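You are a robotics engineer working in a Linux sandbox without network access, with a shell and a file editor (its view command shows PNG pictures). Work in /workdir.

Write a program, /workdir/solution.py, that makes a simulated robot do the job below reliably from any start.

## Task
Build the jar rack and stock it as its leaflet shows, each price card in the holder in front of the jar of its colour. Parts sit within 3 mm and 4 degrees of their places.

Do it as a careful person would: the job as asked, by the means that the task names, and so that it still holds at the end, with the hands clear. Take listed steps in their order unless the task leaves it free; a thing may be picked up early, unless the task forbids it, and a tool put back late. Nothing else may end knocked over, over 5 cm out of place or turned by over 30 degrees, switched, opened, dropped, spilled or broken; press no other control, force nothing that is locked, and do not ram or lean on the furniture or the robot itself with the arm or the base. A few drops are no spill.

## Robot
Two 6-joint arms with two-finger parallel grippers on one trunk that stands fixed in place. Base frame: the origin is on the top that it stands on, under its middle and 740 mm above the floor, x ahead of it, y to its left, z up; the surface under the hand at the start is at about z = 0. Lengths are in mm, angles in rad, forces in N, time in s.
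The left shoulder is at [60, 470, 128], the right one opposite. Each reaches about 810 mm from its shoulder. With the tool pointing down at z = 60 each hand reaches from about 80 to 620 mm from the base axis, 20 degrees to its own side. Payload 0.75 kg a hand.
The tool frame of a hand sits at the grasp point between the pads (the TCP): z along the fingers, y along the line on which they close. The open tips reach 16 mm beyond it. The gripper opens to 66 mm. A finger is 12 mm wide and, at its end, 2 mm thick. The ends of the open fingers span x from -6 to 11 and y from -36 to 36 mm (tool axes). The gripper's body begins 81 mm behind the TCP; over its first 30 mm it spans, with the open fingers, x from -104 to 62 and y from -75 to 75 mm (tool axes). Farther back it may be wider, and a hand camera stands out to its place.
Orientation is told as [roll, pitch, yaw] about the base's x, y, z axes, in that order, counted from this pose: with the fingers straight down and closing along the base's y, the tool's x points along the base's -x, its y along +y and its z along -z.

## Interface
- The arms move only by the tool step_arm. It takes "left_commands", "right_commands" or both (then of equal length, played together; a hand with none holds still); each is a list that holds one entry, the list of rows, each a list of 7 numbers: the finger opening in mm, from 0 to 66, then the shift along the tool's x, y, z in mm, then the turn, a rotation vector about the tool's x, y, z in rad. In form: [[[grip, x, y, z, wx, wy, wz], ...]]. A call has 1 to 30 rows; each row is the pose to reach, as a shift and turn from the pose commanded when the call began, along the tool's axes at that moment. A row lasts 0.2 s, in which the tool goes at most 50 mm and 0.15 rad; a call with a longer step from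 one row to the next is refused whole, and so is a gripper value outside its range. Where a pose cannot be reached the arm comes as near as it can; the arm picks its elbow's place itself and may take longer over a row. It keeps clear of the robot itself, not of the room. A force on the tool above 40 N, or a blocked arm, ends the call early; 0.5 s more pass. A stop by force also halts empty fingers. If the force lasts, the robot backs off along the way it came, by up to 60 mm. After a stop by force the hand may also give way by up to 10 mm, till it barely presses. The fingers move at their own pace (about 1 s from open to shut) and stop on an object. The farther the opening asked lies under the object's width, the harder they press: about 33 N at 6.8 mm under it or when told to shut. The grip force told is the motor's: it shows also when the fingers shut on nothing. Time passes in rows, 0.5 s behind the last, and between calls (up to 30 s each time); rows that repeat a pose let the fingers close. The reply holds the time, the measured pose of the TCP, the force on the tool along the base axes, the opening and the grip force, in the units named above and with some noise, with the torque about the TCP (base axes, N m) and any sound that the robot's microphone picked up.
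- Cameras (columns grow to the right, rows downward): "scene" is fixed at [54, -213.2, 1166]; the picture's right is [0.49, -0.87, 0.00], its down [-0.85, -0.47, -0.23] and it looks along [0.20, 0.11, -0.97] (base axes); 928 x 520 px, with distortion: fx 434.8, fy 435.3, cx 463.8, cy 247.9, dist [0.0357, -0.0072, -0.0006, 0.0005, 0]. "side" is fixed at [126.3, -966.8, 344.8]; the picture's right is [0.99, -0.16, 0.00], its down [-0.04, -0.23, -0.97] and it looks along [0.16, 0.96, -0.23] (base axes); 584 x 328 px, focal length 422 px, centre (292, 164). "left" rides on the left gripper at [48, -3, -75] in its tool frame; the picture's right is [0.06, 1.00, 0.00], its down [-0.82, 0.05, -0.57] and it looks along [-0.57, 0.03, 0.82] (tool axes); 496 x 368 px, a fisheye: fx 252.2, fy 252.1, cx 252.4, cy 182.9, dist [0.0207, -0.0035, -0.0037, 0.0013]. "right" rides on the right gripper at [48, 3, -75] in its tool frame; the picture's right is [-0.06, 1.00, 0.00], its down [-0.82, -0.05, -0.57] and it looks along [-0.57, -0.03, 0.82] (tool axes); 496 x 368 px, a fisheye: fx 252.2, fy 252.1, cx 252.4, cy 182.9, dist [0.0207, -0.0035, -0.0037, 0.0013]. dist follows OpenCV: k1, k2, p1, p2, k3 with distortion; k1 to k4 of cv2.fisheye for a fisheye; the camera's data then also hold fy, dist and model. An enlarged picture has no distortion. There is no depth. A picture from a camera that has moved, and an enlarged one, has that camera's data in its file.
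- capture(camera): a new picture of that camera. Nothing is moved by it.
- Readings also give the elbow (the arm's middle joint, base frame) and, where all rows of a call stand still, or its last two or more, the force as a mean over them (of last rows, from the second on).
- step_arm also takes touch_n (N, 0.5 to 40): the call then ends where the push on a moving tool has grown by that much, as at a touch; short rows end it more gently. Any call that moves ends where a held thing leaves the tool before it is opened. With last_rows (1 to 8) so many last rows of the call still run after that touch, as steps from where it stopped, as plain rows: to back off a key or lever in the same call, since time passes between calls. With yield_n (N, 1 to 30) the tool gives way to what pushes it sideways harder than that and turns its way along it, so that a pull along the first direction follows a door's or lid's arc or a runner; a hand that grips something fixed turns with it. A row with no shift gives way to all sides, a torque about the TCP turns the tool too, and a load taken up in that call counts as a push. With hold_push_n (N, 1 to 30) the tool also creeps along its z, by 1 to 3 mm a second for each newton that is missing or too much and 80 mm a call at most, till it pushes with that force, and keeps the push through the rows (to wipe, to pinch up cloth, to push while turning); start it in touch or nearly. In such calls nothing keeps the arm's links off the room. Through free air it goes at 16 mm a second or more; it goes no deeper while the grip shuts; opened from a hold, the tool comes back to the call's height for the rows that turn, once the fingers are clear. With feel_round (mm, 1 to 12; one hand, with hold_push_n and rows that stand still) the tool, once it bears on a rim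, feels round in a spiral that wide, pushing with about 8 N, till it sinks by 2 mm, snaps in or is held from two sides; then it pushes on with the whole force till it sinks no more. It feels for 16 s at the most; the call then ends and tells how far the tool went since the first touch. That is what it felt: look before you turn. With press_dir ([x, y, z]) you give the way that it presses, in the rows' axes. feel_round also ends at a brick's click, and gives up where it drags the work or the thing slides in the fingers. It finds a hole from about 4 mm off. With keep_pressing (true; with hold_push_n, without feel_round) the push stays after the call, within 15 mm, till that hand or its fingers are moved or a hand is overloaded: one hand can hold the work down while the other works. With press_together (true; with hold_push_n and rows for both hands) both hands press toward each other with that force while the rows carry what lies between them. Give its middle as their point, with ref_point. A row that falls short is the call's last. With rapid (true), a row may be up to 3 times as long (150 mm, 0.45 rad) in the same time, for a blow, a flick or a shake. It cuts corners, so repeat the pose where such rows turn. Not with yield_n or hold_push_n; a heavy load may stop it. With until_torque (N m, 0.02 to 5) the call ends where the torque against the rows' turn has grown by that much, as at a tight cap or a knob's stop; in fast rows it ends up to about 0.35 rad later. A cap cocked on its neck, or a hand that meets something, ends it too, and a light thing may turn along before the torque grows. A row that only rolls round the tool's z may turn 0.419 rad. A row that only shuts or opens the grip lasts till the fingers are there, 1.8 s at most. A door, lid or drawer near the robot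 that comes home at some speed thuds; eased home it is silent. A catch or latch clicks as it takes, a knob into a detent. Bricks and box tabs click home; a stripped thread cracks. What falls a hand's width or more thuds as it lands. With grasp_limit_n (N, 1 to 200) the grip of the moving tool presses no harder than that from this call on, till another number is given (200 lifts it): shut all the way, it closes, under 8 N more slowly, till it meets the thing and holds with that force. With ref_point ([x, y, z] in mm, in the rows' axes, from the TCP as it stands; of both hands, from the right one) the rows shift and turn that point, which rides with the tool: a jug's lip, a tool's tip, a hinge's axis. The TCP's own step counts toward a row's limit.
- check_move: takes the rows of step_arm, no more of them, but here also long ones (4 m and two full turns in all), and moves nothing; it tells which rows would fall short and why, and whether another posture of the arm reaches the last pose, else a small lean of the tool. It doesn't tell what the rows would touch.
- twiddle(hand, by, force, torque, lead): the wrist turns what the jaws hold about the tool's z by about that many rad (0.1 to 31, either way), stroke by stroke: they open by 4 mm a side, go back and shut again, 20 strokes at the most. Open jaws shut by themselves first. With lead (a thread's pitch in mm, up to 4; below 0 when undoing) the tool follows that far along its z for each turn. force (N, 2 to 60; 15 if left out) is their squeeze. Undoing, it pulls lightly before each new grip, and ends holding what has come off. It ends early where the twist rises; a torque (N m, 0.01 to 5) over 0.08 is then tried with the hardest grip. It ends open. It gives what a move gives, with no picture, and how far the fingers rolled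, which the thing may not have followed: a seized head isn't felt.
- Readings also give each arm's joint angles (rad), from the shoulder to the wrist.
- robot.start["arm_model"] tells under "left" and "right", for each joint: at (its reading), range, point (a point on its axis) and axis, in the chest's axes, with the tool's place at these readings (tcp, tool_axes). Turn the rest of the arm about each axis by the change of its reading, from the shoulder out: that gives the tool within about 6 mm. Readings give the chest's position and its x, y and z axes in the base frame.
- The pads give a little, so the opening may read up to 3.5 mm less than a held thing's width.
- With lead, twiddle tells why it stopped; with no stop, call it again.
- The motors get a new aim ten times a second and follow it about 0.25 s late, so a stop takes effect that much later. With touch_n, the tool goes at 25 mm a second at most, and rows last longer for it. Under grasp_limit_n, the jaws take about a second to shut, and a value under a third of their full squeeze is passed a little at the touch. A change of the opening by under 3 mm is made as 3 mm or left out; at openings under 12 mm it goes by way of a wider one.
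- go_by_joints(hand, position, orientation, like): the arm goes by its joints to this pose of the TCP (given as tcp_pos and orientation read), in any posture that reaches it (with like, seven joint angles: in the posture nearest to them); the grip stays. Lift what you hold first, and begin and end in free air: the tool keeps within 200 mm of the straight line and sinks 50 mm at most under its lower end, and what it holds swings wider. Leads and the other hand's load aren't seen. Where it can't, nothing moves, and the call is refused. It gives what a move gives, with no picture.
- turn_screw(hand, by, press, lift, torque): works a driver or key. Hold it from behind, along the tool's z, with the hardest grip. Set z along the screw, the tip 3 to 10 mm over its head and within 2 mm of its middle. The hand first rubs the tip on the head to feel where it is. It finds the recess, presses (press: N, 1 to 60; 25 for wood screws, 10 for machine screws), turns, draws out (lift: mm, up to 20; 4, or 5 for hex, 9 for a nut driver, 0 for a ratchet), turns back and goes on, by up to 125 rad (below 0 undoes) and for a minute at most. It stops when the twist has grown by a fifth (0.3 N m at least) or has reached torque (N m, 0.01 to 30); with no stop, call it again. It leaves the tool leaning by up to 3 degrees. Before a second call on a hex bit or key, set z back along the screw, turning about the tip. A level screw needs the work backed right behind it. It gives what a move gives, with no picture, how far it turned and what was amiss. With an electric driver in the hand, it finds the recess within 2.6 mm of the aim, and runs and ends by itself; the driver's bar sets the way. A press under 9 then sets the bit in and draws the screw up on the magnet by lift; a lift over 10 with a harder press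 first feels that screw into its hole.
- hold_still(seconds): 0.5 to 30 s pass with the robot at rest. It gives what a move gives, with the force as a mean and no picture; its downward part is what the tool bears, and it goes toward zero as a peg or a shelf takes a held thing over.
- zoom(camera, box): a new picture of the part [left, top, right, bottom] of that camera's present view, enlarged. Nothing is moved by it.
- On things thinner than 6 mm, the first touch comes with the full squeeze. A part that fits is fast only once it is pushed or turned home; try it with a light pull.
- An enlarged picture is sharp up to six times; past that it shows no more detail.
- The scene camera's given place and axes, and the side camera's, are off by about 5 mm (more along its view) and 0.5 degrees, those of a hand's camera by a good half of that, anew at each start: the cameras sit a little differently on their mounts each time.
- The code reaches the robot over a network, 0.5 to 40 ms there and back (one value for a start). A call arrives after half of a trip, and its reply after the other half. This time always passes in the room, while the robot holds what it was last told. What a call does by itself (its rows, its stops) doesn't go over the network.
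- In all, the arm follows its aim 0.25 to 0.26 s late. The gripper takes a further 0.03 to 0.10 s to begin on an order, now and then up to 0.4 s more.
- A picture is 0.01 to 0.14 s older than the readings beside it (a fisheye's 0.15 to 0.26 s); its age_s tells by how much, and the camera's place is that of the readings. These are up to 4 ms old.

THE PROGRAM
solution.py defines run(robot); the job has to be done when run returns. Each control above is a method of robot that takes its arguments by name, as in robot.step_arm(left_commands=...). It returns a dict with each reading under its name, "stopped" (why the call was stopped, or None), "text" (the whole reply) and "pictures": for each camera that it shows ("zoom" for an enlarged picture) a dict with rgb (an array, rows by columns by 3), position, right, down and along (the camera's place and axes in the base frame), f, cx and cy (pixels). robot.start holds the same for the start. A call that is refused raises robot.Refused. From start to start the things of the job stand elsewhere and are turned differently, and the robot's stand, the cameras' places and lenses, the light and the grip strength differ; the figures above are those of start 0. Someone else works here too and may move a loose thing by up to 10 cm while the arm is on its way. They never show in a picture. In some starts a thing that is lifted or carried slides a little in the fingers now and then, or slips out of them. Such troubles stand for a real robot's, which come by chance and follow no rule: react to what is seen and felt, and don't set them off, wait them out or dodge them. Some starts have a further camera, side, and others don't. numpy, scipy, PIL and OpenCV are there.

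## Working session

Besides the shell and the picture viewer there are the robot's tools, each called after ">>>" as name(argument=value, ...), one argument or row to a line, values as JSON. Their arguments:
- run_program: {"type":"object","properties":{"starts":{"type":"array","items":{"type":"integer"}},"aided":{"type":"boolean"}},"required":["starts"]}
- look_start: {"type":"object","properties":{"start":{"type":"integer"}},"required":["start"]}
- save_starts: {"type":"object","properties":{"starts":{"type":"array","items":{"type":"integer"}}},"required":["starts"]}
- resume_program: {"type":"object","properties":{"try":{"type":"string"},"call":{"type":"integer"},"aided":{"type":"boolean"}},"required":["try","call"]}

Start 0 reads:
time_s: 0.0
left_tcp_pos: [327.6, 129.0, 213.8]
left_orientation: [0.012, 0.009, -0.005]
left_contact_force: [0.1, -0.6, -0.1]
left_wrist_torque: [0.03, 0.0, 0.01]
left_finger_gap: 65.9
left_grip_force: 0.0
left_joint angles: [0.906, 0.267, 0.0, 1.264, 0.0, 1.627, 0.899]
left_elbow: [144.0, 362.1, 402.0]
right_tcp_pos: [326.4, -135.0, 244.0]
right_orientation: [-0.011, 0.009, 0.005]
right_contact_force: [0.0, 0.0, 0.7]
right_wrist_torque: [0.0, 0.01, 0.02]
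right_finger_gap: 65.9
right_grip_force: 0.0
right_joint angles: [0.899, 0.255, 0.0, 1.18, 0.0, 1.721, 0.894]
right_elbow: [143.0, -365.9, 403.0]
chest position: [-0.1, 0.1, 127.9]
chest axes: [[1.0, 0.0, 0.0], [0.0, 1.0, 0.0], [0.0, 0.0, 1.0]]
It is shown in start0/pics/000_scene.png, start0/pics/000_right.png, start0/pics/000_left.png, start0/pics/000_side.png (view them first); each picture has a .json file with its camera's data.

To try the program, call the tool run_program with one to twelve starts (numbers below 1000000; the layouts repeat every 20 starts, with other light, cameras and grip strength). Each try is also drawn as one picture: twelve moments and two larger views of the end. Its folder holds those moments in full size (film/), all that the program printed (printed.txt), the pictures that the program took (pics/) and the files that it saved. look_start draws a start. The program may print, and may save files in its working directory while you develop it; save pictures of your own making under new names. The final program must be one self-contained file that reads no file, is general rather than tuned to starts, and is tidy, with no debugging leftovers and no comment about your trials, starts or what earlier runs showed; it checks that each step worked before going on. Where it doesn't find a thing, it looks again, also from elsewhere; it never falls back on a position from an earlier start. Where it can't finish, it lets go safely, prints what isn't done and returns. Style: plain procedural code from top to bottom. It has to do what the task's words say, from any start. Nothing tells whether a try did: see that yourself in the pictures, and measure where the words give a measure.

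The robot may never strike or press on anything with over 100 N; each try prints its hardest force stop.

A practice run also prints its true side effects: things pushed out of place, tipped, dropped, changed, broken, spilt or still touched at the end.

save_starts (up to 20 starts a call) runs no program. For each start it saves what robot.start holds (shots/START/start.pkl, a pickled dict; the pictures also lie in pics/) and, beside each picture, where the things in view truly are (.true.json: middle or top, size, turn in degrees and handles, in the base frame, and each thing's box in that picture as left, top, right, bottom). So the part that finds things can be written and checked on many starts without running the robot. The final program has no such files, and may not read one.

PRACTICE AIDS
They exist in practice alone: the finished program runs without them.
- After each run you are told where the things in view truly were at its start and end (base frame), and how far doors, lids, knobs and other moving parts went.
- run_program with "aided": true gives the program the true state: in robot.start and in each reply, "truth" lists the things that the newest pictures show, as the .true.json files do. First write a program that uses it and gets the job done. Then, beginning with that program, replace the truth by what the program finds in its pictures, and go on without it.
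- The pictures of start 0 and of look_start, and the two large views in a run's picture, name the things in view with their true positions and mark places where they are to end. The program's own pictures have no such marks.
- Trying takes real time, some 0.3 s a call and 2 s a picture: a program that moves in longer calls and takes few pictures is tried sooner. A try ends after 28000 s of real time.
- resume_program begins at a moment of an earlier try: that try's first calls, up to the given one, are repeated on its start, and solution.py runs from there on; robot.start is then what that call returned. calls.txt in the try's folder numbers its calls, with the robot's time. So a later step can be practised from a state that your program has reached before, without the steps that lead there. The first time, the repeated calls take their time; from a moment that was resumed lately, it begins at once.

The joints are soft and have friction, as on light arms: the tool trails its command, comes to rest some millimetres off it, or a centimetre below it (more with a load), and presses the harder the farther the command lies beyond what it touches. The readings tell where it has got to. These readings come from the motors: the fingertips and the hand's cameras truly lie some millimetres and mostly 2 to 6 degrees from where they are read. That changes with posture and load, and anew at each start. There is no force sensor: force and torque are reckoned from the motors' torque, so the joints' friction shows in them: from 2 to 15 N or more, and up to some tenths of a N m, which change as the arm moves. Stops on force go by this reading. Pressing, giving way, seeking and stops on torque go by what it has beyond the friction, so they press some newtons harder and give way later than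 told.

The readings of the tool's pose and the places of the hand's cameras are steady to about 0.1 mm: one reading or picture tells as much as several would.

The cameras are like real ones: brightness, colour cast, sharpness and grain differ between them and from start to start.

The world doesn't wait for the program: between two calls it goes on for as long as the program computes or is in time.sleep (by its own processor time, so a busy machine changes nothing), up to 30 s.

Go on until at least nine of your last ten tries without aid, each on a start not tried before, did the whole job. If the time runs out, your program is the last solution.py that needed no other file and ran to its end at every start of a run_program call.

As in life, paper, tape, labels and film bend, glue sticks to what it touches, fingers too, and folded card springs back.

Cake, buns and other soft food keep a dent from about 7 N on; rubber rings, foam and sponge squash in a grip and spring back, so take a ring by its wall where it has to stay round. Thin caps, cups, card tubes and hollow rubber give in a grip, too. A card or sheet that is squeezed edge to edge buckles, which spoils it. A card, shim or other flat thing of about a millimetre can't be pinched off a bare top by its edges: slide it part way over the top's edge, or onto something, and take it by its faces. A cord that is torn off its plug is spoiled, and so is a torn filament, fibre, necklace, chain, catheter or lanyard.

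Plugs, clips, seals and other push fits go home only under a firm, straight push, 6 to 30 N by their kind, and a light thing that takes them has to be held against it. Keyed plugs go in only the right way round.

```bash
cd /workdir; ls -laR . | head -50; cat start0/pics/*.json; nproc; free -g; python3 -c "import cv2, scipy, numpy; print(cv2.__version__, scipy.__version__, numpy.__version__)"; pip list 2>/dev/null
```

```text
.:
total 16
drwxr-xr-x  4 agent agent 4096 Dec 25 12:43 .
drwxr-xr-x 22 root  root  4096 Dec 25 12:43 ..
drwxr-xr-x  2 agent agent 4096 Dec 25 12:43 pics
drwxr-xr-x  3 agent agent 4096 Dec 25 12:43 start0

./pics:
total 8
drwxr-xr-x 2 agent agent 4096 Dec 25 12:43 .
drwxr-xr-x 4 agent agent 4096 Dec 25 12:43 ..

./start0:
total 12
drwxr-xr-x 3 agent agent 4096 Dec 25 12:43 .
drwxr-xr-x 4 agent agent 4096 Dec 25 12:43 ..
drwxr-xr-x 2 agent agent 4096 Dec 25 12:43 pics

./start0/pics:
total 1480
drwxr-xr-x 2 agent agent   4096 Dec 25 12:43 .
drwxr-xr-x 3 agent agent   4096 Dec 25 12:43 ..
-rw-r--r-- 1 agent agent    270 Jan  1  1970 000_left.json
-rw-r--r-- 1 agent agent 237796 Jan  1  1970 000_left.png
-rw-r--r-- 1 agent agent    273 Jan  1  1970 000_right.json
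-rw-r--r-- 1 agent agent 268775 Jan  1  1970 000_right.png
-rw-r--r-- 1 agent agent    275 Jan  1  1970 000_scene.json
-rw-r--r-- 1 agent agent 638251 Jan  1  1970 000_scene.png
-rw-r--r-- 1 agent agent    195 Jan  1  1970 000_side.json
-rw-r--r-- 1 agent agent 339207 Jan  1  1970 000_side.png
{"position": [280.5, 126.3, 289.3], "right": [-0.0544, 0.9984, 0.0116], "down": [0.8212, 0.0382, 0.5694], "along": [0.568, 0.0405, -0.822], "f": 252.2, "cx": 252.4, "cy": 182.9, "fy": 252.1, "dist": [0.0207, -0.0035, -0.0037, 0.0013], "model": "fisheye", "age_s": 0.175}{"position": [279.8, -132.3, 319.4], "right": [0.055, 0.9984, -0.0116], "down": [0.821, -0.0386, 0.5696], "along": [0.5683, -0.0409, -0.8218], "f": 252.2, "cx": 252.4, "cy": 182.9, "fy": 252.1, "dist": [0.0207, -0.0035, -0.0037, 0.0013], "model": "fisheye", "age_s": 0.227}{"position": [54.0, -213.2, 1166.0], "right": [0.4881, -0.8728, 0.0], "down": [-0.8487, -0.4747, -0.2333], "along": [0.2036, 0.1139, -0.9724], "f": 434.8, "cx": 463.8, "cy": 247.9, "fy": 435.3, "dist": [0.0357, -0.0072, -0.0006, 0.0005, 0], "model": "radial", "age_s": 0.118}{"position": [126.3, -966.8, 344.8], "right": [0.9869, -0.1615, 0.0], "down": [-0.0373, -0.228, -0.9729], "along": [0.1572, 0.9602, -0.2311], "f": 422.0, "cx": 292.0, "cy": 164.0, "age_s": 0.111}2
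               total        used        free      shared  buff/cache   available
Mem:               3           0           3           0           0           3
Swap:              0           0           0
4.12.0 1.16.1 2.3.5
```

View /workdir/start0/pics/000_scene.png

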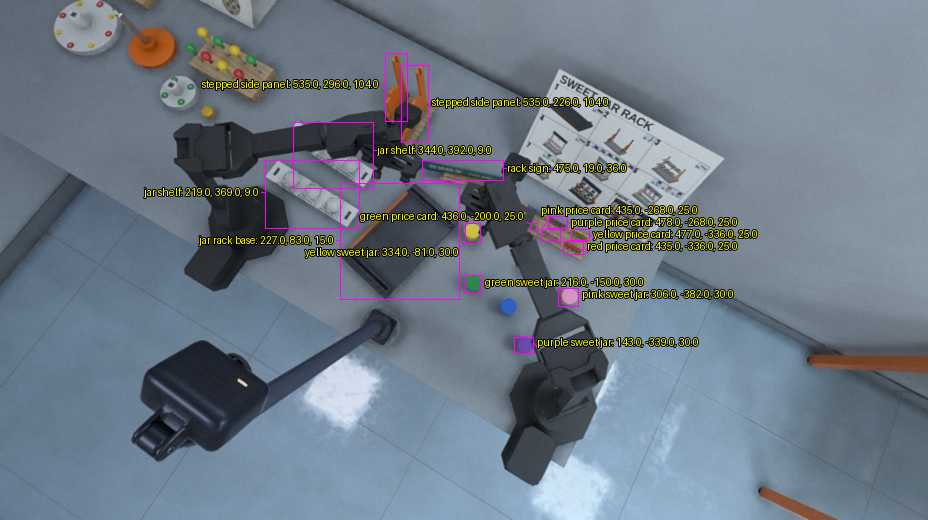

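View /workdir/start0/pics/000_right.png

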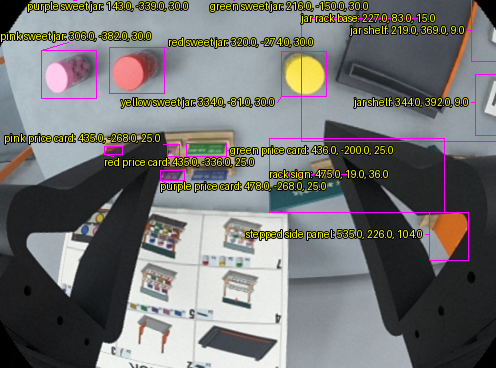

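View /workdir/start0/pics/000_left.png

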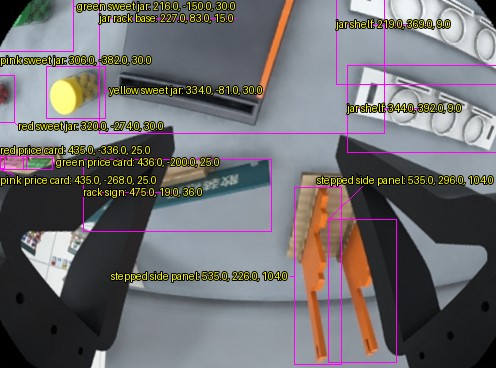

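View /workdir/start0/pics/000_side.png

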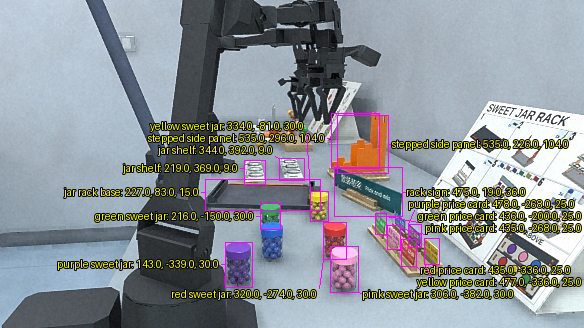

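>>> save_starts(
  starts=[0,1,2,3,4,5,6,7,8,9,10,11,12,13,14,15,16,17,18,19],
)

```text
shots/0: start.pkl, pics/000_scene.true.json, pics/000_right.true.json, pics/000_left.true.json, pics/000_side.true.json
shots/1: start.pkl, pics/000_scene.true.json, pics/000_right.true.json, pics/000_left.true.json, pics/000_side.true.json
shots/2: start.pkl, pics/000_scene.true.json, pics/000_right.true.json, pics/000_left.true.json, pics/000_side.true.json
shots/3: start.pkl, pics/000_scene.true.json, pics/000_right.true.json, pics/000_left.true.json, pics/000_side.true.json
shots/4: start.pkl, pics/000_scene.true.json, pics/000_right.true.json, pics/000_left.true.json, pics/000_side.true.json
shots/5: start.pkl, pics/000_scene.true.json, pics/000_right.true.json, pics/000_left.true.json, pics/000_side.true.json
shots/6: start.pkl, pics/000_scene.true.json, pics/000_right.true.json, pics/000_left.true.json, pics/000_side.true.json
shots/7: start.pkl, pics/000_scene.true.json, pics/000_right.true.json, pics/000_left.true.json, pics/000_side.true.json
shots/8: start.pkl, pics/000_scene.true.json, pics/000_right.true.json, pics/000_left.true.json, pics/000_side.true.json
shots/9: start.pkl, pics/000_scene.true.json, pics/000_right.true.json, pics/000_left.true.json, pics/000_side.true.json
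shots/10: start.pkl, pics/000_scene.true.json, pics/000_right.true.json, pics/000_left.true.json, pics/000_side.true.json
shots/11: start.pkl, pics/000_scene.true.json, pics/000_right.true.json, pics/000_left.true.json, pics/000_side.true.json
shots/12: start.pkl, pics/000_scene.true.json, pics/000_right.true.json, pics/000_left.true.json, pics/000_side.true.json
shots/13: start.pkl, pics/000_scene.true.json, pics/000_right.true.json, pics/000_left.true.json, pics/000_side.true.json
shots/14: start.pkl, pics/000_scene.true.json, pics/000_right.true.json, pics/000_left.true.json, pics/000_side.true.json
shots/15: start.pkl, pics/000_scene.true.json, pics/000_right.true.json, pics/000_left.true.json, pics/000_side.true.json
shots/16: start.pkl, pics/000_scene.true.json, pics/000_right.true.json, pics/000_left.true.json, pics/000_side.true.json
shots/17: start.pkl, pics/000_scene.true.json, pics/000_right.true.json, pics/000_left.true.json, pics/000_side.true.json
shots/18: start.pkl, pics/000_scene.true.json, pics/000_right.true.json, pics/000_left.true.json, pics/000_side.true.json
shots/19: start.pkl, pics/000_scene.true.json, pics/000_right.true.json, pics/000_left.true.json, pics/000_side.true.json
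```

```bash
cd /workdir; ls -R shots/0; cat shots/0/pics/000_scene.true.json; echo; python3 -c "
import pickle
s=pickle.load(open('shots/0/start.pkl','rb'))
for k,v in s.items():
    if k=='pictures':
        for c,p in v.items(): print(c,{a:(b if a!='rgb' else b.shape) for a,b in p.items()})
    else: print(k,v)
"
```

```text
shots/0:
pics
start.pkl

shots/0/pics:
000_left.json
000_left.png
000_left.true.json
000_right.json
000_right.png
000_right.true.json
000_scene.json
000_scene.png
000_scene.true.json
000_side.json
000_side.png
000_side.true.json
{"time_s": 0.0, "things": [{"name": "jar rack base", "centre": [227.0, 83.0, 15.0], "size": [290.0, 170.0, 30.0], "yaw": 167.0, "tilt": 0, "foot_top_z": [0.0, 30.0], "box": [340, 183, 459, 299]}, {"name": "stepped side panel", "centre": [535.0, 296.0, 104.0], "size": [8.0, 150.0, 187.0], "yaw": -90.0, "tilt": 0, "foot_top_z": [10.0, 197.0], "box": [385, 53, 407, 121]}, {"name": "stepped side panel", "centre": [535.0, 226.0, 104.0], "size": [8.0, 150.0, 187.0], "yaw": -90.0, "tilt": 0, "foot_top_z": [10.0, 197.0], "box": [401, 65, 428, 142]}, {"name": "jar shelf", "centre": [219.0, 369.0, 9.0], "size": [280.0, 58.0, 18.0], "yaw": -92.0, "tilt": 0, "foot_top_z": [0.0, 18.0], "box": [265, 160, 359, 228]}, {"name": "jar shelf", "centre": [344.0, 392.0, 9.0], "size": [280.0, 58.0, 18.0], "yaw": -94.0, "tilt": 0, "foot_top_z": [0.0, 18.0], "box": [293, 122, 373, 188]}, {"name": "rack sign", "centre": [475.0, 19.0, 36.0], "size": [280.0, 4.0, 55.0], "yaw": -73.0, "tilt": 0, "foot_top_z": [8.0, 63.0], "box": [422, 160, 503, 180]}, {"name": "red sweet jar", "centre": [320.0, -274.0, 30.0], "size": [41.0, 41.0, 60.0], "yaw": -97.0, "tilt": 0, "foot_top_z": [0.0, 60.0]}, {"name": "red price card", "centre": [435.0, -336.0, 25.0], "size":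 [50.0, 2.0, 34.0], "yaw": -90.0, "tilt": 4, "foot_top_z": [8.0, 42.0], "box": [563, 241, 583, 254]}, {"name": "yellow sweet jar", "centre": [334.0, -81.0, 30.0], "size": [41.0, 41.0, 60.0], "yaw": -112.0, "tilt": 0, "foot_top_z": [0.0, 60.0], "box": [465, 223, 480, 243]}, {"name": "yellow price card", "centre": [477.0, -336.0, 25.0], "size": [50.0, 2.0, 34.0], "yaw": -90.0, "tilt": 4, "foot_top_z": [8.0, 42.0], "box": [571, 229, 589, 240]}, {"name": "green sweet jar", "centre": [216.0, -150.0, 30.0], "size": [41.0, 41.0, 60.0], "yaw": -72.0, "tilt": 0, "foot_top_z": [0.0, 60.0], "box": [465, 275, 481, 293]}, {"name": "green price card", "centre": [436.0, -200.0, 25.0], "size": [50.0, 2.0, 34.0], "yaw": -90.0, "tilt": 4, "foot_top_z": [8.0, 42.0], "box": [530, 223, 537, 230]}, {"name": "purple sweet jar", "centre": [143.0, -339.0, 30.0], "size": [41.0, 41.0, 60.0], "yaw": -73.0, "tilt": 0, "foot_top_z": [0.0, 60.0], "box": [514, 337, 533, 353]}, {"name": "purple price card", "centre": [478.0, -268.0, 25.0], "size": [50.0, 2.0, 34.0], "yaw": -90.0, "tilt": 4, "foot_top_z": [8.0, 42.0], "box": [548, 216, 567, 228]}, {"name": "pink sweet jar", "centre": [306.0, -382.0, 30.0], "size": [41.0, 41.0, 60.0], "yaw": -84.0, "tilt": 0, "foot_top_z": [0.0, 60.0], "box": [558, 288, 578, 306]}, {"name": "pink price card", "centre": [435.0, -268.0, 25.0], "size": [50.0, 2.0, 34.0], "yaw": -90.0, "tilt": 4, "foot_top_z": [8.0, 42.0], "box": [541, 229, 560, 241]}]}
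stopped None
text time_s: 0.0
left_tcp_pos: [327.6, 129.0, 213.8]
left_orientation: [0.012, 0.009, -0.005]
left_contact_force: [0.1, -0.6, -0.1]
left_wrist_torque: [0.03, 0.0, 0.01]
left_finger_gap: 65.9
left_grip_force: 0.0
left_joint angles: [0.906, 0.267, 0.0, 1.264, 0.0, 1.627, 0.899]
left_elbow: [144.0, 362.1, 402.0]
right_tcp_pos: [326.4, -135.0, 244.0]
right_orientation: [-0.011, 0.009, 0.005]
right_contact_force: [0.0, 0.0, 0.7]
right_wrist_torque: [0.0, 0.01, 0.02]
right_finger_gap: 65.9
right_grip_force: 0.0
right_joint angles: [0.899, 0.255, 0.0, 1.18, 0.0, 1.721, 0.894]
right_elbow: [143.0, -365.9, 403.0]
chest position: [-0.1, 0.1, 127.9]
chest axes: [[1.0, 0.0, 0.0], [0.0, 1.0, 0.0], [0.0, 0.0, 1.0]]
time_s 0.0
left_tcp_pos [327.6, 129.0, 213.8]
left_orientation [0.012, 0.009, -0.005]
left_contact_force [0.1, -0.6, -0.1]
left_wrist_torque [0.03, 0.0, 0.01]
left_finger_gap 65.9
left_grip_force 0.0
left_joint angles [0.906, 0.267, 0.0, 1.264, 0.0, 1.627, 0.899]
left_elbow [144.0, 362.1, 402.0]
right_tcp_pos [326.4, -135.0, 244.0]
right_orientation [-0.011, 0.009, 0.005]
right_contact_force [0.0, 0.0, 0.7]
right_wrist_torque [0.0, 0.01, 0.02]
right_finger_gap 65.9
right_grip_force 0.0
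right_joint angles [0.899, 0.255, 0.0, 1.18, 0.0, 1.721, 0.894]
right_elbow [143.0, -365.9, 403.0]
chest position [-0.1, 0.1, 127.9]
chest axes [[1.0, 0.0, 0.0], [0.0, 1.0, 0.0], [0.0, 0.0, 1.0]]
scene {'position': array([  54. , -213.2, 1166. ]), 'right': array([ 0.4881, -0.8728,  0.    ]), 'down': array([-0.8487, -0.4747, -0.2333]), 'along': array([ 0.2036,  0.1139, -0.9724]), 'f': 434.8, 'cx': 463.8, 'cy': 247.9, 'fy': 435.3, 'dist': array([ 0.0357, -0.0072, -0.0006,  0.0005,  0.    ]), 'model': 'radial', 'age_s': 0.118, 'rgb': (520, 928, 3)}
right {'position': array([ 279.8, -132.3,  319.4]), 'right': array([ 0.055 ,  0.9984, -0.0116]), 'down': array([ 0.821 , -0.0386,  0.5696]), 'along': array([ 0.5683, -0.0409, -0.8218]), 'f': 252.2, 'cx': 252.4, 'cy': 182.9, 'fy': 252.1, 'dist': array([ 0.0207, -0.0035, -0.0037,  0.0013]), 'model': 'fisheye', 'age_s': 0.227, 'rgb': (368, 496, 3)}
left {'position': array([280.5, 126.3, 289.3]), 'right': array([-0.0544,  0.9984,  0.0116]), 'down': array([0.8212, 0.0382, 0.5694]), 'along': array([ 0.568 ,  0.0405, -0.822 ]), 'f': 252.2, 'cx': 252.4, 'cy': 182.9, 'fy': 252.1, 'dist': array([ 0.0207, -0.0035, -0.0037,  0.0013]), 'model': 'fisheye', 'age_s': 0.175, 'rgb': (368, 496, 3)}
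side {'position': array([ 126.3, -966.8,  344.8]), 'right': array([ 0.9869, -0.1615,  0.    ]), 'down': array([-0.0373, -0.228 , -0.9729]), 'along': array([ 0.1572,  0.9602, -0.2311]), 'f': 422.0, 'cx': 292.0, 'cy': 164.0, 'age_s': 0.111, 'rgb': (328, 584, 3)}
arm_model {'left': {'at': [0.90513, 0.26791, 0.0, 1.26327, 0.00035, 1.62595, 0.89937], 'range': [[-3.05433, 3.05433], [-1.81514, 1.22173], [0.0, 0.0], [0.03491, 3.10669], [-3.05433, 3.05433], [-1.8326, 2.19911], [-3.05433, 3.05433]], 'point': [[60.0, 470.0, -48.0], [60.0, 470.0, 0.0], [60.0, 470.0, 0.0], [144.5, 362.4, 273.6], [267.9, 205.2, 281.5], [329.6, 126.6, 285.5], [328.6, 127.9, 180.7]], 'axis': [[0.0, 0.0, -1.0], [0.7865, 0.6176, 0.0], [0.0, 0.0, 0.0], [0.7865, 0.6176, 0.0], [-0.6171, 0.7859, -0.0396], [0.7865, 0.6176, -0.0003], [0.0098, -0.0121, 0.9999]], 'slides': [False, False, False, False, False, False, False], 'tcp': [327.7, 129.0, 85.7], 'tool_axes': [[-0.9999, 0.0049, 0.0091], [0.005, 0.9999, 0.012], [-0.009, 0.0121, -0.9999]]}, 'right': {'at': [0.89902, 0.25552, 0.0, 1.17967, 0.0007, 1.72055, 0.89308], 'range': [[-3.05433, 3.05433], [-1.81514, 1.22173], [0.0, 0.0], [0.03491, 3.10669], [-3.05433, 3.05433], [-1.8326, 2.19911], [-3.05433, 3.05433]], 'point': [[60.0, -470.0, -48.0], [60.0, -470.0, 0.0], [60.0, -470.0, 0.0], [143.1, -365.6, 275.2], [266.4, -210.4, 302.3], [328.1, -132.9, 315.8], [327.1, -134.0, 211.0]], 'axis': [[0.0, 0.0, 1.0], [-0.7827, 0.6224, 0.0], [0.0, 0.0, 0.0], [-0.7827, 0.6224, 0.0], [0.6167, 0.7755, 0.1351], [-0.7828, 0.6223, 0.0007], [-0.0095, -0.0108, -0.9999]], 'slides': [False, False, False, False, False, False, False], 'tcp': [326.3, -135.0, 116.0], 'tool_axes': [[-0.9999, -0.0051, 0.0087], [-0.0052, 0.9999, -0.0107], [-0.0087, -0.0108, -0.9999]]}}
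```

```bash
cd /workdir; python3 -c "
import json,glob
for s in range(20):
    T={}
    for f in sorted(glob.glob(f'shots/{s}/pics/*.true.json')):
        for t in json.load(open(f))['things']:
            T[(t['name'],tuple(t['centre']))]=t
    print('== start',s,[f.split('_')[-1] for f in sorted(glob.glob(f'shots/{s}/pics/*.png'))])
    for k in sorted(T):
        t=T[k]; print('  ',t['name'],t['centre'],t['size'],t['yaw'],t['tilt'], {a:b for a,b in t.items() if a not in ('name','centre','size','yaw','tilt','box','foot_top_z')} or '')
" | head -130
python3 -c "
import cv2,numpy as np
for k in range(0,20,4):
    ims=[cv2.imread(f'shots/{s}/pics/000_scene.png') for s in range(k,k+4)]
    print([i.shape for i in ims])
    ims=[cv2.resize(i,(928,520)) for i in ims]
    cv2.imwrite(f'pics/ov{k}.png',np.vstack([np.hstack(ims[:2]),np.hstack(ims[2:])]))
"
```

```text
== start 0 ['left.png', 'right.png', 'scene.png', 'side.png']
   green price card [436.0, -200.0, 25.0] [50.0, 2.0, 34.0] -90.0 4 
   green sweet jar [216.0, -150.0, 30.0] [41.0, 41.0, 60.0] -72.0 0 
   jar rack base [227.0, 83.0, 15.0] [290.0, 170.0, 30.0] 167.0 0 
   jar shelf [219.0, 369.0, 9.0] [280.0, 58.0, 18.0] -92.0 0 
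   jar shelf [344.0, 392.0, 9.0] [280.0, 58.0, 18.0] -94.0 0 
   pink price card [435.0, -268.0, 25.0] [50.0, 2.0, 34.0] -90.0 4 
   pink sweet jar [306.0, -382.0, 30.0] [41.0, 41.0, 60.0] -84.0 0 
   purple price card [478.0, -268.0, 25.0] [50.0, 2.0, 34.0] -90.0 4 
   purple sweet jar [143.0, -339.0, 30.0] [41.0, 41.0, 60.0] -73.0 0 
   rack sign [475.0, 19.0, 36.0] [280.0, 4.0, 55.0] -73.0 0 
   red price card [435.0, -336.0, 25.0] [50.0, 2.0, 34.0] -90.0 4 
   red sweet jar [320.0, -274.0, 30.0] [41.0, 41.0, 60.0] -97.0 0 
   stepped side panel [535.0, 226.0, 104.0] [8.0, 150.0, 187.0] -90.0 0 
   stepped side panel [535.0, 296.0, 104.0] [8.0, 150.0, 187.0] -90.0 0 
   yellow price card [477.0, -336.0, 25.0] [50.0, 2.0, 34.0] -90.0 4 
   yellow sweet jar [334.0, -81.0, 30.0] [41.0, 41.0, 60.0] -112.0 0 
== start 1 ['left.png', 'right.png', 'scene.png', 'side.png']
   green price card [446.0, -298.0, 25.0] [50.0, 2.0, 34.0] -83.0 4 
   green sweet jar [242.0, -255.0, 30.0] [41.0, 41.0, 60.0] -108.0 0 
   jar rack base [257.0, -76.0, 15.0] [290.0, 170.0, 30.0] -174.0 0 
   jar shelf [133.0, 295.0, 9.0] [280.0, 58.0, 18.0] 162.0 0 
   jar shelf [346.0, 224.0, 9.0] [280.0, 58.0, 18.0] -95.0 0 
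   pink price card [454.0, -365.0, 25.0] [50.0, 2.0, 34.0] -83.0 4 
   pink sweet jar [326.0, -481.0, 30.0] [41.0, 41.0, 60.0] -121.0 0 
   purple price card [496.0, -360.0, 25.0] [50.0, 2.0, 34.0] -83.0 4 
   purple sweet jar [198.0, -459.0, 30.0] [41.0, 41.0, 60.0] -178.0 0 
   rack sign [489.0, -82.0, 36.0] [280.0, 4.0, 55.0] -103.0 0 
   red price card [462.0, -433.0, 25.0] [50.0, 2.0, 34.0] -83.0 4 
   red sweet jar [338.0, -371.0, 30.0] [41.0, 41.0, 60.0] -147.0 0 
   stepped side panel [506.0, 165.0, 104.0] [8.0, 150.0, 187.0] -120.0 0 
   stepped side panel [542.0, 226.0, 104.0] [8.0, 150.0, 187.0] -120.0 0 
   yellow price card [504.0, -428.0, 25.0] [50.0, 2.0, 34.0] -83.0 4 
   yellow sweet jar [152.0, -269.0, 30.0] [41.0, 41.0, 60.0] -115.0 0 
== start 2 ['left.png', 'right.png', 'scene.png', 'side.png']
   green price card [442.0, -248.0, 25.0] [50.0, 2.0, 34.0] -100.0 4 
   green sweet jar [307.0, -202.0, 30.0] [41.0, 41.0, 60.0] -110.0 0 
   jar rack base [245.0, -20.0, 15.0] [290.0, 170.0, 30.0] 157.0 0 
   jar shelf [326.0, 360.0, 9.0] [280.0, 58.0, 18.0] 83.0 0 
   jar shelf [581.0, 339.0, 9.0] [280.0, 58.0, 18.0] -3.0 0 
   pink price card [430.0, -315.0, 25.0] [50.0, 2.0, 34.0] -100.0 4 
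   pink sweet jar [312.0, -416.0, 30.0] [41.0, 41.0, 60.0] -145.0 0 
   purple price card [473.0, -322.0, 25.0] [50.0, 2.0, 34.0] -100.0 4 
   purple sweet jar [235.0, -433.0, 30.0] [41.0, 41.0, 60.0] -71.0 0 
   rack sign [472.0, -17.0, 36.0] [280.0, 4.0, 55.0] -80.0 0 
   red price card [419.0, -382.0, 25.0] [50.0, 2.0, 34.0] -100.0 4 
   red sweet jar [320.0, -335.0, 30.0] [41.0, 41.0, 60.0] -95.0 0 
   stepped side panel [517.0, 178.0, 104.0] [8.0, 150.0, 187.0] -97.0 0 
   stepped side panel [526.0, 247.0, 104.0] [8.0, 150.0, 187.0] -97.0 0 
   yellow price card [461.0, -389.0, 25.0] [50.0, 2.0, 34.0] -100.0 4 
   yellow sweet jar [198.0, -248.0, 30.0] [41.0, 41.0, 60.0] -125.0 0 
== start 3 ['left.png', 'right.png', 'scene.png', 'side.png']
   green price card [403.0, -352.0, 25.0] [50.0, 2.0, 34.0] -90.0 4 
   green sweet jar [320.0, -334.0, 30.0] [41.0, 41.0, 60.0] 94.0 0 
   jar rack base [238.0, -155.0, 15.0] [290.0, 170.0, 30.0] -170.0 0 
   jar shelf [126.0, 233.0, 9.0] [280.0, 58.0, 18.0] 61.0 0 
   jar shelf [401.0, 187.0, 9.0] [280.0, 58.0, 18.0] -91.0 0 
   pink price card [404.0, -420.0, 25.0] [50.0, 2.0, 34.0] -90.0 4 
   pink sweet jar [342.0, -507.0, 30.0] [41.0, 41.0, 60.0] -75.0 0 
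   purple price card [446.0, -420.0, 25.0] [50.0, 2.0, 34.0] -90.0 4 
   purple sweet jar [262.0, -528.0, 30.0] [41.0, 41.0, 60.0] 34.0 0 
   rack sign [482.0, -115.0, 36.0] [280.0, 4.0, 55.0] -96.0 0 
   red price card [404.0, -488.0, 25.0] [50.0, 2.0, 34.0] -90.0 4 
   red sweet jar [310.0, -403.0, 30.0] [41.0, 41.0, 60.0] -89.0 0 
   stepped side panel [558.0, 171.0, 104.0] [8.0, 150.0, 187.0] -81.0 0 
   stepped side panel [569.0, 102.0, 104.0] [8.0, 150.0, 187.0] -81.0 0 
   yellow price card [447.0, -488.0, 25.0] [50.0, 2.0, 34.0] -90.0 4 
   yellow sweet jar [176.0, -347.0, 30.0] [41.0, 41.0, 60.0] -92.0 0 
== start 4 ['left.png', 'right.png', 'scene.png', 'side.png']
   green price card [463.0, -248.0, 25.0] [50.0, 2.0, 34.0] -97.0 4 
   green sweet jar [351.0, -223.0, 30.0] [41.0, 41.0, 60.0] -83.0 0 
   jar rack base [303.0, -20.0, 15.0] [290.0, 170.0, 30.0] 49.0 0 
   jar shelf [206.0, 388.0, 9.0] [280.0, 58.0, 18.0] 83.0 0 
   jar shelf [336.0, 328.0, 9.0] [280.0, 58.0, 18.0] -105.0 0 
   pink price card [455.0, -315.0, 25.0] [50.0, 2.0, 34.0] -97.0 4 
   pink sweet jar [357.0, -369.0, 30.0] [41.0, 41.0, 60.0] 84.0 0 
   purple price card [497.0, -320.0, 25.0] [50.0, 2.0, 34.0] -97.0 4 
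   purple sweet jar [182.0, -370.0, 30.0] [41.0, 41.0, 60.0] -124.0 0 
   rack sign [526.0, -1.0, 36.0] [280.0, 4.0, 55.0] -93.0 0 
   red price card [447.0, -383.0, 25.0] [50.0, 2.0, 34.0] -97.0 4 
   red sweet jar [339.0, -296.0, 30.0] [41.0, 41.0, 60.0] -87.0 0 
   stepped side panel [519.0, 295.0, 104.0] [8.0, 150.0, 187.0] -68.0 0 
   stepped side panel [545.0, 230.0, 104.0] [8.0, 150.0, 187.0] -68.0 0 
   yellow price card [489.0, -388.0, 25.0] [50.0, 2.0, 34.0] -97.0 4 
   yellow sweet jar [236.0, -247.0, 30.0] [41.0, 41.0, 60.0] -96.0 0 
== start 5 ['left.png', 'right.png', 'scene.png', 'side.png']
   green price card [394.0, -274.0, 25.0] [50.0, 2.0, 34.0] -85.0 4 
   green sweet jar [250.0, -224.0, 30.0] [41.0, 41.0, 60.0] -115.0 0 
   jar rack base [317.0, -7.0, 15.0] [290.0, 170.0, 30.0] 88.0 0 
   jar shelf [230.0, 402.0, 9.0] [280.0, 58.0, 18.0] 77.0 0 
   jar shelf [361.0, 338.0, 9.0] [280.0, 58.0, 18.0] -93.0 0 
   pink price card [399.0, -342.0, 25.0] [50.0, 2.0, 34.0] -85.0 4 
   pink sweet jar [312.0, -391.0, 30.0] [41.0, 41.0, 60.0] -111.0 0 
   purple price card [442.0, -339.0, 25.0] [50.0, 2.0, 34.0] -85.0 4 
   purple sweet jar [134.0, -319.0, 30.0] [41.0, 41.0, 60.0] 72.0 0 
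   rack sign [454.0, -68.0, 36.0] [280.0, 4.0, 55.0] -82.0 0 
   red price card [405.0, -410.0, 25.0] [50.0, 2.0, 34.0] -85.0 4 
   red sweet jar [329.0, -304.0, 30.0] [41.0, 41.0, 60.0] -105.0 0 
   stepped side panel [530.0, 259.0, 104.0] [8.0, 150.0, 187.0] -86.0 0 
   stepped side panel [535.0, 190.0, 104.0] [8.0, 150.0, 187.0] -86.0 0 
   yellow price card [447.0, -407.0, 25.0] [50.0, 2.0, 34.0] -85.0 4 
   yellow sweet jar [177.0, -193.0, 30.0] [41.0, 41.0, 60.0] -115.0 0 
== start 6 ['left.png', 'right.png', 'scene.png', 'side.png']
   green price card [455.0, -349.0, 25.0] [50.0, 2.0, 34.0] -92.0 4 
   green sweet jar [359.0, -363.0, 30.0] [41.0, 41.0, 60.0] -84.0 0 
   jar rack base [194.0, -120.0, 15.0] [290.0, 170.0, 30.0] -75.0 0 
   jar shelf [140.0, 228.0, 9.0] [280.0, 58.0, 18.0] -89.0 0 
   jar shelf [299.0, 272.0, 9.0] [280.0, 58.0, 18.0] -78.0 0 
   pink price card [453.0, -417.0, 25.0] [50.0, 2.0, 34.0] -92.0 4 
   pink sweet jar [348.0, -545.0, 30.0] [41.0, 41.0, 60.0] -101.0 0 
   purple price card [496.0, -419.0, 25.0] [50.0, 2.0, 34.0] -92.0 4 
   purple sweet jar [212.0, -536.0, 30.0] [41.0, 41.0, 60.0] -92.0 0 
   rack sign [388.0, -160.0, 36.0] [280.0, 4.0, 55.0] -84.0 0 
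   red price card [451.0, -485.0, 25.0] [50.0, 2.0, 34.0] -92.0 4 
   red sweet jar [340.0, -433.0, 30.0] [41.0, 41.0, 60.0] -84.0 0 
   stepped side panel [460.0, 202.0, 104.0] [8.0, 150.0, 187.0] -62.0 0 
   stepped side panel [493.0, 140.0, 104.0] [8.0, 150.0, 187.0] -62.0 0 
   yellow price card [494.0, -486.0, 25.0] [50.0, 2.0, 34.0] -92.0 4 
   yellow sweet jar [250.0, -334.0, 30.0] [41.0, 41.0, 60.0] 162.0 0 
== start 7 ['left.png', 'right.png', 'scene.png', 'side.png']
   green price card [418.0, -240.0, 25.0] [50.0, 2.0, 34.0] -68.0 4 
   green sweet jar [333.0, -259.0, 30.0] [41.0, 41.0, 60.0] -79.0 0 
   jar rack base [229.0, -33.0, 15.0] [290.0, 170.0, 30.0] 112.0 0 
   jar shelf [255.0, 333.0, 9.0] [280.0, 58.0, 18.0] -89.0 0 
   jar shelf [351.0, 360.0, 9.0] [280.0, 58.0, 18.0] -86.0 0 
   pink price card [444.0, -303.0, 25.0] [50.0, 2.0, 34.0] -68.0 4 
   pink sweet jar [253.0, -404.0, 30.0] [41.0, 41.0, 60.0] -76.0 0 
   purple price card [484.0, -287.0, 25.0] [50.0, 2.0, 34.0] -68.0 4 
   purple sweet jar [169.0, -323.0, 30.0] [41.0, 41.0, 60.0] 12.0 0 
   rack sign [469.0, -19.0, 36.0] [280.0, 4.0, 55.0] -97.0 0 
[(520, 928, 3), (520, 928, 3), (520, 928, 3), (520, 928, 3)]
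[(520, 928, 3), (520, 928, 3), (520, 928, 3), (520, 928, 3)]
[(520, 928, 3), (520, 928, 3), (520, 928, 3), (520, 928, 3)]
[(520, 928, 3), (520, 928, 3), (520, 928, 3), (520, 928, 3)]
[(520, 928, 3), (520, 928, 3), (520, 928, 3), (520, 928, 3)]Exception ignored on flushing sys.stdout:
BrokenPipeError: [Errno 32] Broken pipe
```

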